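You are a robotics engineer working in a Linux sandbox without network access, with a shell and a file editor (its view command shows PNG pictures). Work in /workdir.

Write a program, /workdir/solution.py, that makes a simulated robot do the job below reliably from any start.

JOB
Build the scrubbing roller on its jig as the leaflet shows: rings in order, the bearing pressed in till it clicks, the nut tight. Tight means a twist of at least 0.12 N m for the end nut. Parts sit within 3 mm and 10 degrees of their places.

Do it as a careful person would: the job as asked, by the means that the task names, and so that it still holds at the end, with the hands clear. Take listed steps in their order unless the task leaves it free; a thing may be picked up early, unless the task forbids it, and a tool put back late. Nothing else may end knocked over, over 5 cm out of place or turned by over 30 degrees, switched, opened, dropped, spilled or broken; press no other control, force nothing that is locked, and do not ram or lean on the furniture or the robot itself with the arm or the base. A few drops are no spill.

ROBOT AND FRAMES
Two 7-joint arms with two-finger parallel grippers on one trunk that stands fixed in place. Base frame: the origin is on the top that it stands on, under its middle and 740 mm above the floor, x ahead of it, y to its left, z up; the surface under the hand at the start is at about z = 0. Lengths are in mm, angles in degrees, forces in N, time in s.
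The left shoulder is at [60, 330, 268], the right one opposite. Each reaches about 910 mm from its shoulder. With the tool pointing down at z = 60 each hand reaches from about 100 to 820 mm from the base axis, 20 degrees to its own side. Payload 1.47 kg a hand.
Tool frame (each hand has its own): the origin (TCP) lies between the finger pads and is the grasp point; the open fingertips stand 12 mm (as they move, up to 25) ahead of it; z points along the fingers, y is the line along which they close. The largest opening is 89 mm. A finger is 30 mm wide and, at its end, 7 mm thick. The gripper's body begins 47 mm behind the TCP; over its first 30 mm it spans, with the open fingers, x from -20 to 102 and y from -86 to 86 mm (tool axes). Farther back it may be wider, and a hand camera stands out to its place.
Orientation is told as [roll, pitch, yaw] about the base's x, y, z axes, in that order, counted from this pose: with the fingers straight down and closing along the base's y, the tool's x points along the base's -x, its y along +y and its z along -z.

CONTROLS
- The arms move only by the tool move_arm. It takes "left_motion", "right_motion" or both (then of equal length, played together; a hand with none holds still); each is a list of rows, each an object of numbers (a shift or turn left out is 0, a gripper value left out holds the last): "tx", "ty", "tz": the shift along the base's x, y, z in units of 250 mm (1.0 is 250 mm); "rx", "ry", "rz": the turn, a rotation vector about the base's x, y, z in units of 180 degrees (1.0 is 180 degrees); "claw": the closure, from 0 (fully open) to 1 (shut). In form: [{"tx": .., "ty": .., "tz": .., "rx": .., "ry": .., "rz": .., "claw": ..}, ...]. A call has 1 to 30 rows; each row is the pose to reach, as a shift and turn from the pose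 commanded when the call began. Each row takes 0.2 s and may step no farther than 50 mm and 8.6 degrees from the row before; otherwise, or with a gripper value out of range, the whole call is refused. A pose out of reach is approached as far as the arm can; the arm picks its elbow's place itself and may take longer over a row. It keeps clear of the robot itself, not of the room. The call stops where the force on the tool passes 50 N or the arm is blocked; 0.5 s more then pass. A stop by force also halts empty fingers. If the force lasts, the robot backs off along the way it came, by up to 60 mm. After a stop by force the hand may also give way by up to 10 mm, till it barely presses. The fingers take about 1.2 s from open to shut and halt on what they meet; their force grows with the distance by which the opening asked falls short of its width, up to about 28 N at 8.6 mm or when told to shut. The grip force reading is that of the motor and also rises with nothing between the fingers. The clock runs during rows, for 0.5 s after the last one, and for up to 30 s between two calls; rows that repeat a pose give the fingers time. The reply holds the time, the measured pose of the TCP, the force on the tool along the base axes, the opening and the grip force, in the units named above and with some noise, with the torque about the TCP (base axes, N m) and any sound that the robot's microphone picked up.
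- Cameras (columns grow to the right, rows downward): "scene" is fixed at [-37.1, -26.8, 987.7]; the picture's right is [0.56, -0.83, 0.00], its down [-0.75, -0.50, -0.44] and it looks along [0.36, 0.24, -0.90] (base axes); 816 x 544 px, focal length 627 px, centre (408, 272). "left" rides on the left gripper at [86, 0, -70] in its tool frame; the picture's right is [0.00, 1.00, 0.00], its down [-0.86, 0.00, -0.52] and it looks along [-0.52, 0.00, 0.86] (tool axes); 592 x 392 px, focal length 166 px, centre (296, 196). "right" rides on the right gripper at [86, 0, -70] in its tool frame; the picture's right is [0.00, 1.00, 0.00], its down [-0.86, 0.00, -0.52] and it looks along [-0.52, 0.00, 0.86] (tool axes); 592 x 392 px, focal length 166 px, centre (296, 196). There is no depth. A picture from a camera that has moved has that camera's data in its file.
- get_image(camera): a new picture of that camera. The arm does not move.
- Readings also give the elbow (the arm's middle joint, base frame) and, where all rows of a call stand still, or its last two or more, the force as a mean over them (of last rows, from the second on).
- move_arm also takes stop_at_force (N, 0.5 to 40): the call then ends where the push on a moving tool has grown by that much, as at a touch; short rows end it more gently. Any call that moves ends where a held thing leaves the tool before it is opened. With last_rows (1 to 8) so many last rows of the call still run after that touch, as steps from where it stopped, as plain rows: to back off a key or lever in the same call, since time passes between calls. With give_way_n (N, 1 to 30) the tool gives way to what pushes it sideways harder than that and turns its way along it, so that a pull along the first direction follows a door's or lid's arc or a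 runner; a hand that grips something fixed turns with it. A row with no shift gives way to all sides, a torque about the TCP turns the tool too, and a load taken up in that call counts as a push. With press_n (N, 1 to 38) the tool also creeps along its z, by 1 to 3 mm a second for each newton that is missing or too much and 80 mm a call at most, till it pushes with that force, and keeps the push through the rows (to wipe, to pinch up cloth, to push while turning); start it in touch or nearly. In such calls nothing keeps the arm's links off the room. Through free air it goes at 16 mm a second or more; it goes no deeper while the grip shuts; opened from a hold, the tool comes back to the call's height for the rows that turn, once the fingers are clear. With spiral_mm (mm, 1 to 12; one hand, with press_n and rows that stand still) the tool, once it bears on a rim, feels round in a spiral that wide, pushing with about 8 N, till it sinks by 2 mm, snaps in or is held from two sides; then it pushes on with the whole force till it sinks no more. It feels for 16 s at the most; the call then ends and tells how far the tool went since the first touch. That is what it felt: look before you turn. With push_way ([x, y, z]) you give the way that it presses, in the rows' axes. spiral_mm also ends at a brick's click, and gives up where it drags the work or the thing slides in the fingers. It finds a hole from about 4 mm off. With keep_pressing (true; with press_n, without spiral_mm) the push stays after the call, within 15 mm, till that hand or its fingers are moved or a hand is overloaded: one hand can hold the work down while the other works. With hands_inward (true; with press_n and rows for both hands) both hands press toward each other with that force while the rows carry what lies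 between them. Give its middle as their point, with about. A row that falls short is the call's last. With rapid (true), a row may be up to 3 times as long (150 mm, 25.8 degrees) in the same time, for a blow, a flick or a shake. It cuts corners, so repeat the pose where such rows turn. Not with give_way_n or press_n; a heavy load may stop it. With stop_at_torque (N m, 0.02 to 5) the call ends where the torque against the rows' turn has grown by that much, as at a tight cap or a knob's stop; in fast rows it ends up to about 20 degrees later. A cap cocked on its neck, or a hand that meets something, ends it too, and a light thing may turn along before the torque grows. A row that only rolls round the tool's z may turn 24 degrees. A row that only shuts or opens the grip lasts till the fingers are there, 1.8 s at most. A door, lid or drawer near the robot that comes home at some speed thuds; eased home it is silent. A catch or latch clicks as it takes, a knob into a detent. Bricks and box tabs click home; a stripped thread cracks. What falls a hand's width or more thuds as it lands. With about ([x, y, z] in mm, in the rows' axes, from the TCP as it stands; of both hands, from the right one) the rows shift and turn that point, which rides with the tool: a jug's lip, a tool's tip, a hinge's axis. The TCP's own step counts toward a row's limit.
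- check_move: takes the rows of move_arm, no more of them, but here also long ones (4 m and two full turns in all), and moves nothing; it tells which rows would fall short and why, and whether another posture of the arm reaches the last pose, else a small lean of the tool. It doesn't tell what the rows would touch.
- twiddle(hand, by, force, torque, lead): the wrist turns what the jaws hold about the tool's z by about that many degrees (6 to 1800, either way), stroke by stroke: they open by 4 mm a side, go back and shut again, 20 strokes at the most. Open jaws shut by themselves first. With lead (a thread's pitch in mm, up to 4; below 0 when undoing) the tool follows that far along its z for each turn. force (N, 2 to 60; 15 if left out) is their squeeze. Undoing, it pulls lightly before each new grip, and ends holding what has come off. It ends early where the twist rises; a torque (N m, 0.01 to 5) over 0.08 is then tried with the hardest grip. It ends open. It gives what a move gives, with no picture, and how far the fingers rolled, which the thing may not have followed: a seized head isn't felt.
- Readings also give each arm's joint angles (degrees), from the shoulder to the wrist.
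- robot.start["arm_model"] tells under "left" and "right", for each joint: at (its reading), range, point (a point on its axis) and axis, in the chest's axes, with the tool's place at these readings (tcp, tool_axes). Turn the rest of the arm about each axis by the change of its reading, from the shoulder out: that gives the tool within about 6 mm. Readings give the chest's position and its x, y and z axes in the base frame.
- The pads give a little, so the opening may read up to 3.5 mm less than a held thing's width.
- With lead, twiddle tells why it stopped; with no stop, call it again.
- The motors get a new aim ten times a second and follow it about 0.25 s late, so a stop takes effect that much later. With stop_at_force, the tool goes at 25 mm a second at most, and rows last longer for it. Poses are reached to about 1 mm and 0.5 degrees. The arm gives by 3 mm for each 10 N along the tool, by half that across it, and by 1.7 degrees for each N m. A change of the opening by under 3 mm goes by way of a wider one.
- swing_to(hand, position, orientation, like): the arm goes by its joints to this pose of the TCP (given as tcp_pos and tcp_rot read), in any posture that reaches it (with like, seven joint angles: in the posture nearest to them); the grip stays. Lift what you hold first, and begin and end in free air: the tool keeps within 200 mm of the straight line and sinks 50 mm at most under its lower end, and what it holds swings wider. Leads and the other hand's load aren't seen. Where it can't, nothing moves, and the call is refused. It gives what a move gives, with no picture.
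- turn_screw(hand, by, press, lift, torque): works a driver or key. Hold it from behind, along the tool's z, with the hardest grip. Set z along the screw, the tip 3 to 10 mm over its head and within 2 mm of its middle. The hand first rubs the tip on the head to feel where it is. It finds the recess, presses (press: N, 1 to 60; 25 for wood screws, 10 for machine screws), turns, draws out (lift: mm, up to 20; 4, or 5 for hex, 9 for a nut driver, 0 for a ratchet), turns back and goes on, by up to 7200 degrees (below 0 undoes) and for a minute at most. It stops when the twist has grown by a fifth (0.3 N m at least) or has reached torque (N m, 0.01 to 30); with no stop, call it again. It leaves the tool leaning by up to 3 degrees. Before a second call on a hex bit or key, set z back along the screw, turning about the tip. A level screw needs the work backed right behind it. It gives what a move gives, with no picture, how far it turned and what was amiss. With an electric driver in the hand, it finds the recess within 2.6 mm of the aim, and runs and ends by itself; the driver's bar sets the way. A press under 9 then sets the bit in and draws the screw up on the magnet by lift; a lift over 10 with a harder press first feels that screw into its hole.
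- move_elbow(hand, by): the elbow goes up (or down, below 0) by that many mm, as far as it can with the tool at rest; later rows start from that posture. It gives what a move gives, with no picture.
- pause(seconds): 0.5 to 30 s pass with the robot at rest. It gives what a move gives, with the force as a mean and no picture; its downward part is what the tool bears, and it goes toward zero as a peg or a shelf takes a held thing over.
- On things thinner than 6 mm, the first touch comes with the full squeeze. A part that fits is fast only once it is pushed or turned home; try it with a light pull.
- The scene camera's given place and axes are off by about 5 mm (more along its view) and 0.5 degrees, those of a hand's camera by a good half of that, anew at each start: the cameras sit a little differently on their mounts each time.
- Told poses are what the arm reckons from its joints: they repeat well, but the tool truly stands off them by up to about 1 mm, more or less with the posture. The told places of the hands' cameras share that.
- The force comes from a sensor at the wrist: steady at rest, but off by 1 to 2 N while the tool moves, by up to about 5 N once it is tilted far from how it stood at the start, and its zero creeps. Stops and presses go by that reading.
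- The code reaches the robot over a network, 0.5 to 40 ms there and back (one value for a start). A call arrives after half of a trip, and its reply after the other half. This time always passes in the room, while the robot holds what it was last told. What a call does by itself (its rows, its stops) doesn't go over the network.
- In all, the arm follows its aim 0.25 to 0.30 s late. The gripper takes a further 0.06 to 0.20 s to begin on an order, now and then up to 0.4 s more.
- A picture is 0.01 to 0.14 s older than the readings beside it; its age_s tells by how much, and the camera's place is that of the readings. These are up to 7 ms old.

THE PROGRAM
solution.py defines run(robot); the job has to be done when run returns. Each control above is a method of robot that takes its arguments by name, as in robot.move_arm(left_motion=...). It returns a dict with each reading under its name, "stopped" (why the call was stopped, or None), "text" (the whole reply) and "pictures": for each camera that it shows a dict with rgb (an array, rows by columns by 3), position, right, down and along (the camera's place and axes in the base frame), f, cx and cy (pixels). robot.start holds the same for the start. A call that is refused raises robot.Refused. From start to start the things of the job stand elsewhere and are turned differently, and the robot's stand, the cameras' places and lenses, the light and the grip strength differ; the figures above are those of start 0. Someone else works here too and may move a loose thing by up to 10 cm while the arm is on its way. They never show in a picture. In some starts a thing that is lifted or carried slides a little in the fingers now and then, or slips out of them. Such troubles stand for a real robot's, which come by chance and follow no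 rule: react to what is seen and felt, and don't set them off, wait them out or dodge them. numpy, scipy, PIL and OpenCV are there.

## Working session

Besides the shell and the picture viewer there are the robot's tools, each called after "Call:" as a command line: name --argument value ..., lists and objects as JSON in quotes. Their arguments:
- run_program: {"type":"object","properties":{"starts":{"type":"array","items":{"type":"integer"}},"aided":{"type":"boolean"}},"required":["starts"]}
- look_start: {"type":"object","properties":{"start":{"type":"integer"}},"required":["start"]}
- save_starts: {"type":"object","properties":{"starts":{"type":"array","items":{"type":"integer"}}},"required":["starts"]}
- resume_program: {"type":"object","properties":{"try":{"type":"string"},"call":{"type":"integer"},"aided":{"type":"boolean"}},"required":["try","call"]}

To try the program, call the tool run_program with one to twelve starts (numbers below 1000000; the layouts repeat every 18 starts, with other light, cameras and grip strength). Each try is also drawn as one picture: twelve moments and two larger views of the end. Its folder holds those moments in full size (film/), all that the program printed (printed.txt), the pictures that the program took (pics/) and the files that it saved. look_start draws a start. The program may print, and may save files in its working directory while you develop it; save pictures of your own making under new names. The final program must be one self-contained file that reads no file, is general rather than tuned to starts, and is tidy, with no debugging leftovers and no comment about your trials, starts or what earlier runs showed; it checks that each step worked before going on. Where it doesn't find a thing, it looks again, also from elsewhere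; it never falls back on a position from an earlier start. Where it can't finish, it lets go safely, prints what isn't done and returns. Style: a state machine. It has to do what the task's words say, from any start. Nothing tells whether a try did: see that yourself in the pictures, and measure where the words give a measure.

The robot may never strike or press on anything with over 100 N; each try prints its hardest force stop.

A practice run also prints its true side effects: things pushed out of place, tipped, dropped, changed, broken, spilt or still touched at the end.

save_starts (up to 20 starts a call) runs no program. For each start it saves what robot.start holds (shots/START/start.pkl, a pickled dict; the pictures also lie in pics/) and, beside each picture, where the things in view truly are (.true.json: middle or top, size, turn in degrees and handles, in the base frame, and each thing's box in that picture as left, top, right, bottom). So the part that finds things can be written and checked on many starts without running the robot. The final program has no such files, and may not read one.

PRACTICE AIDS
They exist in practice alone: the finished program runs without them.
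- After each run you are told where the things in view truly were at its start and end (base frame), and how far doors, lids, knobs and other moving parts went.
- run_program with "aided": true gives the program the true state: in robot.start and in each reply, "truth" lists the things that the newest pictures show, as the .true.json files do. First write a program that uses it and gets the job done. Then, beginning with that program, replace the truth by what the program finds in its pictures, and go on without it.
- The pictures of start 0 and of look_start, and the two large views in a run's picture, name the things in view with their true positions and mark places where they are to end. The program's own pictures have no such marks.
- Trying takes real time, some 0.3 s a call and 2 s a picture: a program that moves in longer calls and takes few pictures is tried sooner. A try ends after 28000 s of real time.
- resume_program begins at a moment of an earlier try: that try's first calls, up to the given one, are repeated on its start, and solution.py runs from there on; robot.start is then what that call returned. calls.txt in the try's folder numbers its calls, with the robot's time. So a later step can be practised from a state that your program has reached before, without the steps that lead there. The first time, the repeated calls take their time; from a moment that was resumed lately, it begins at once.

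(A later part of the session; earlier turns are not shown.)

View /workdir/runs/042_start1042/film.png

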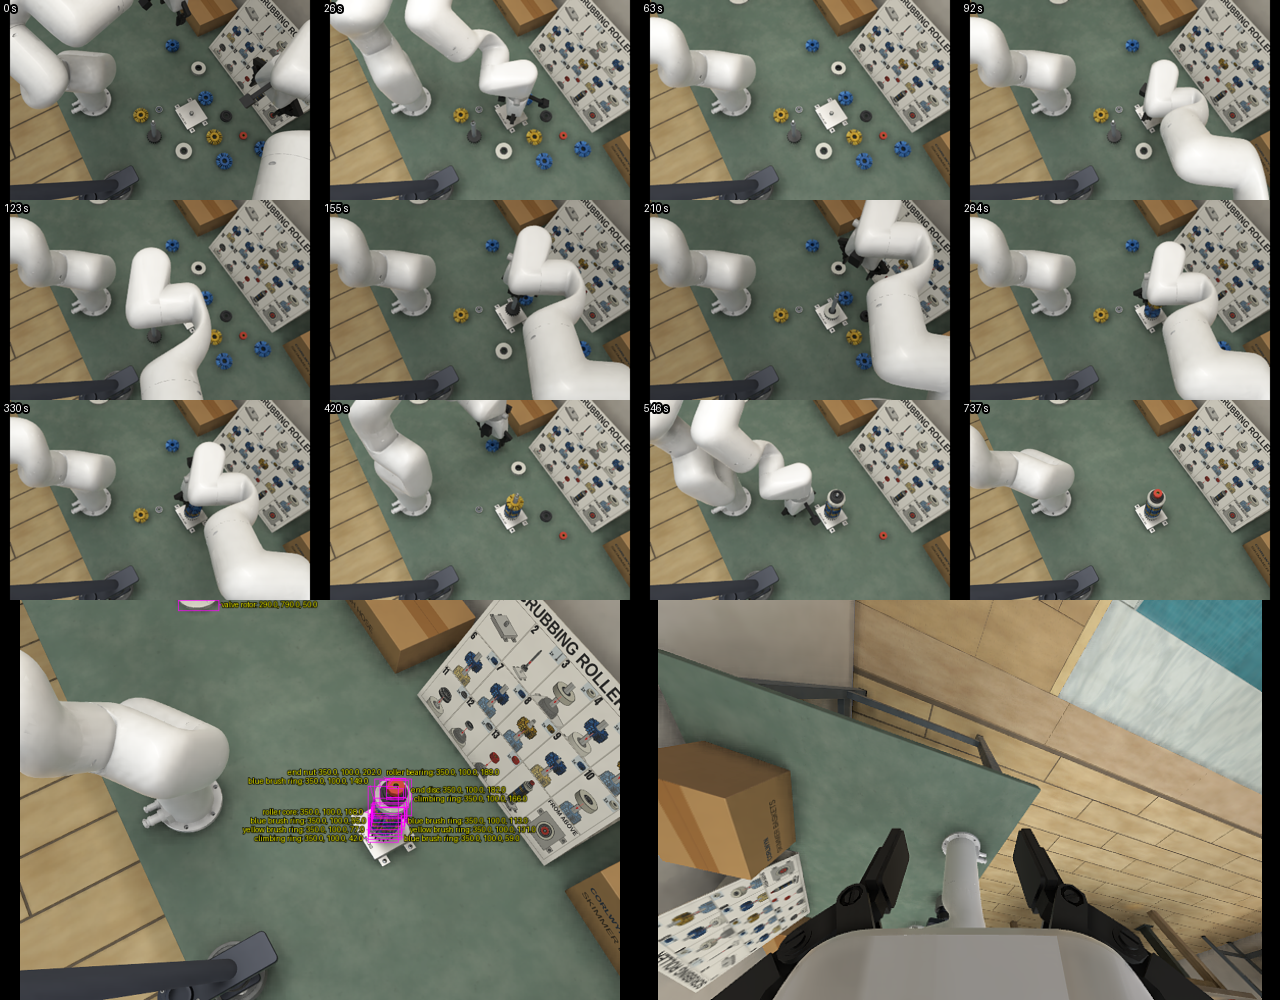

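View /workdir/runs/042_start1039/film.png

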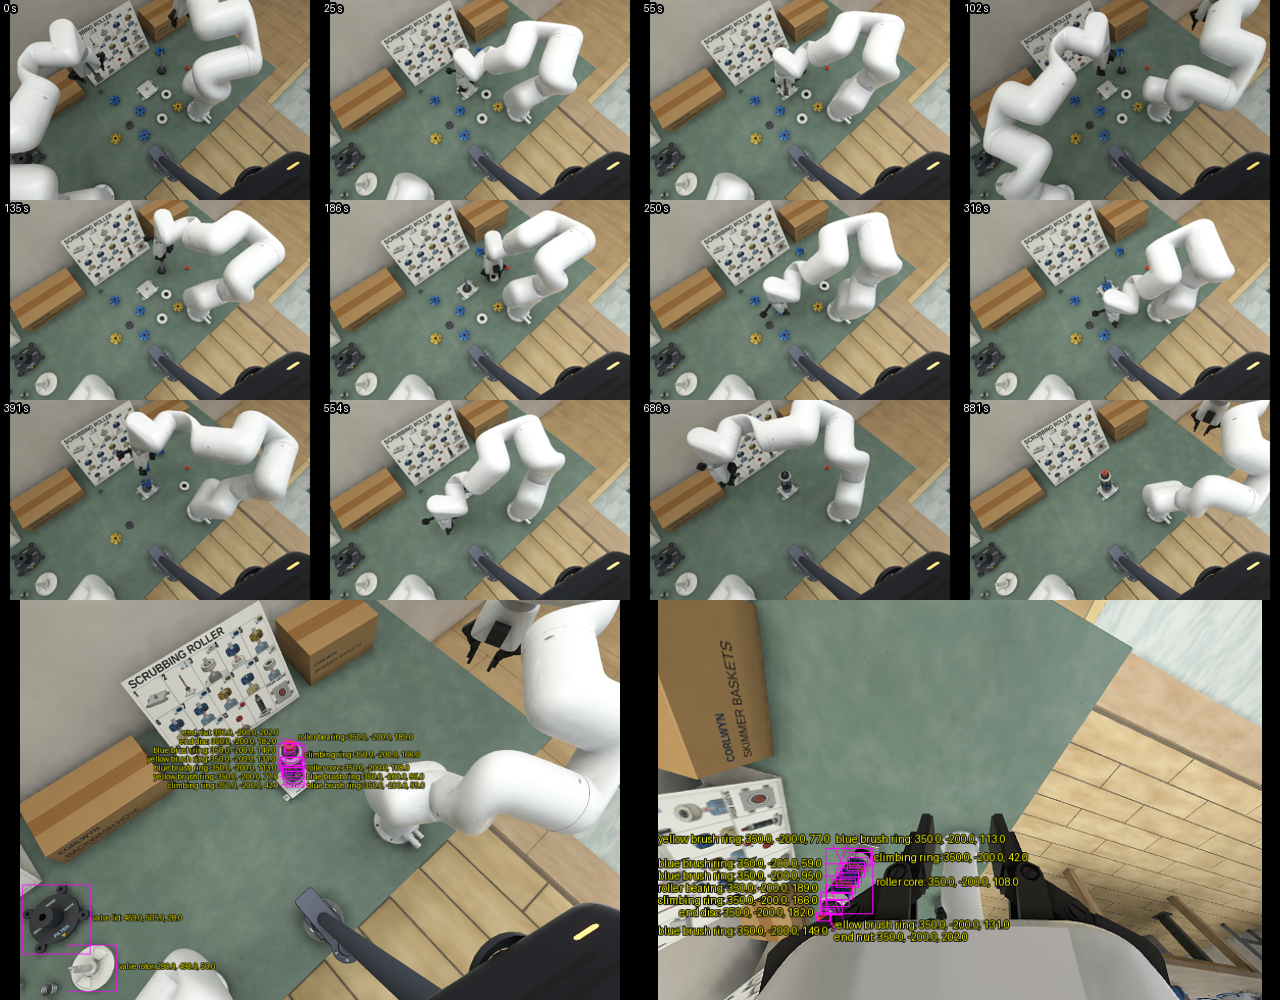

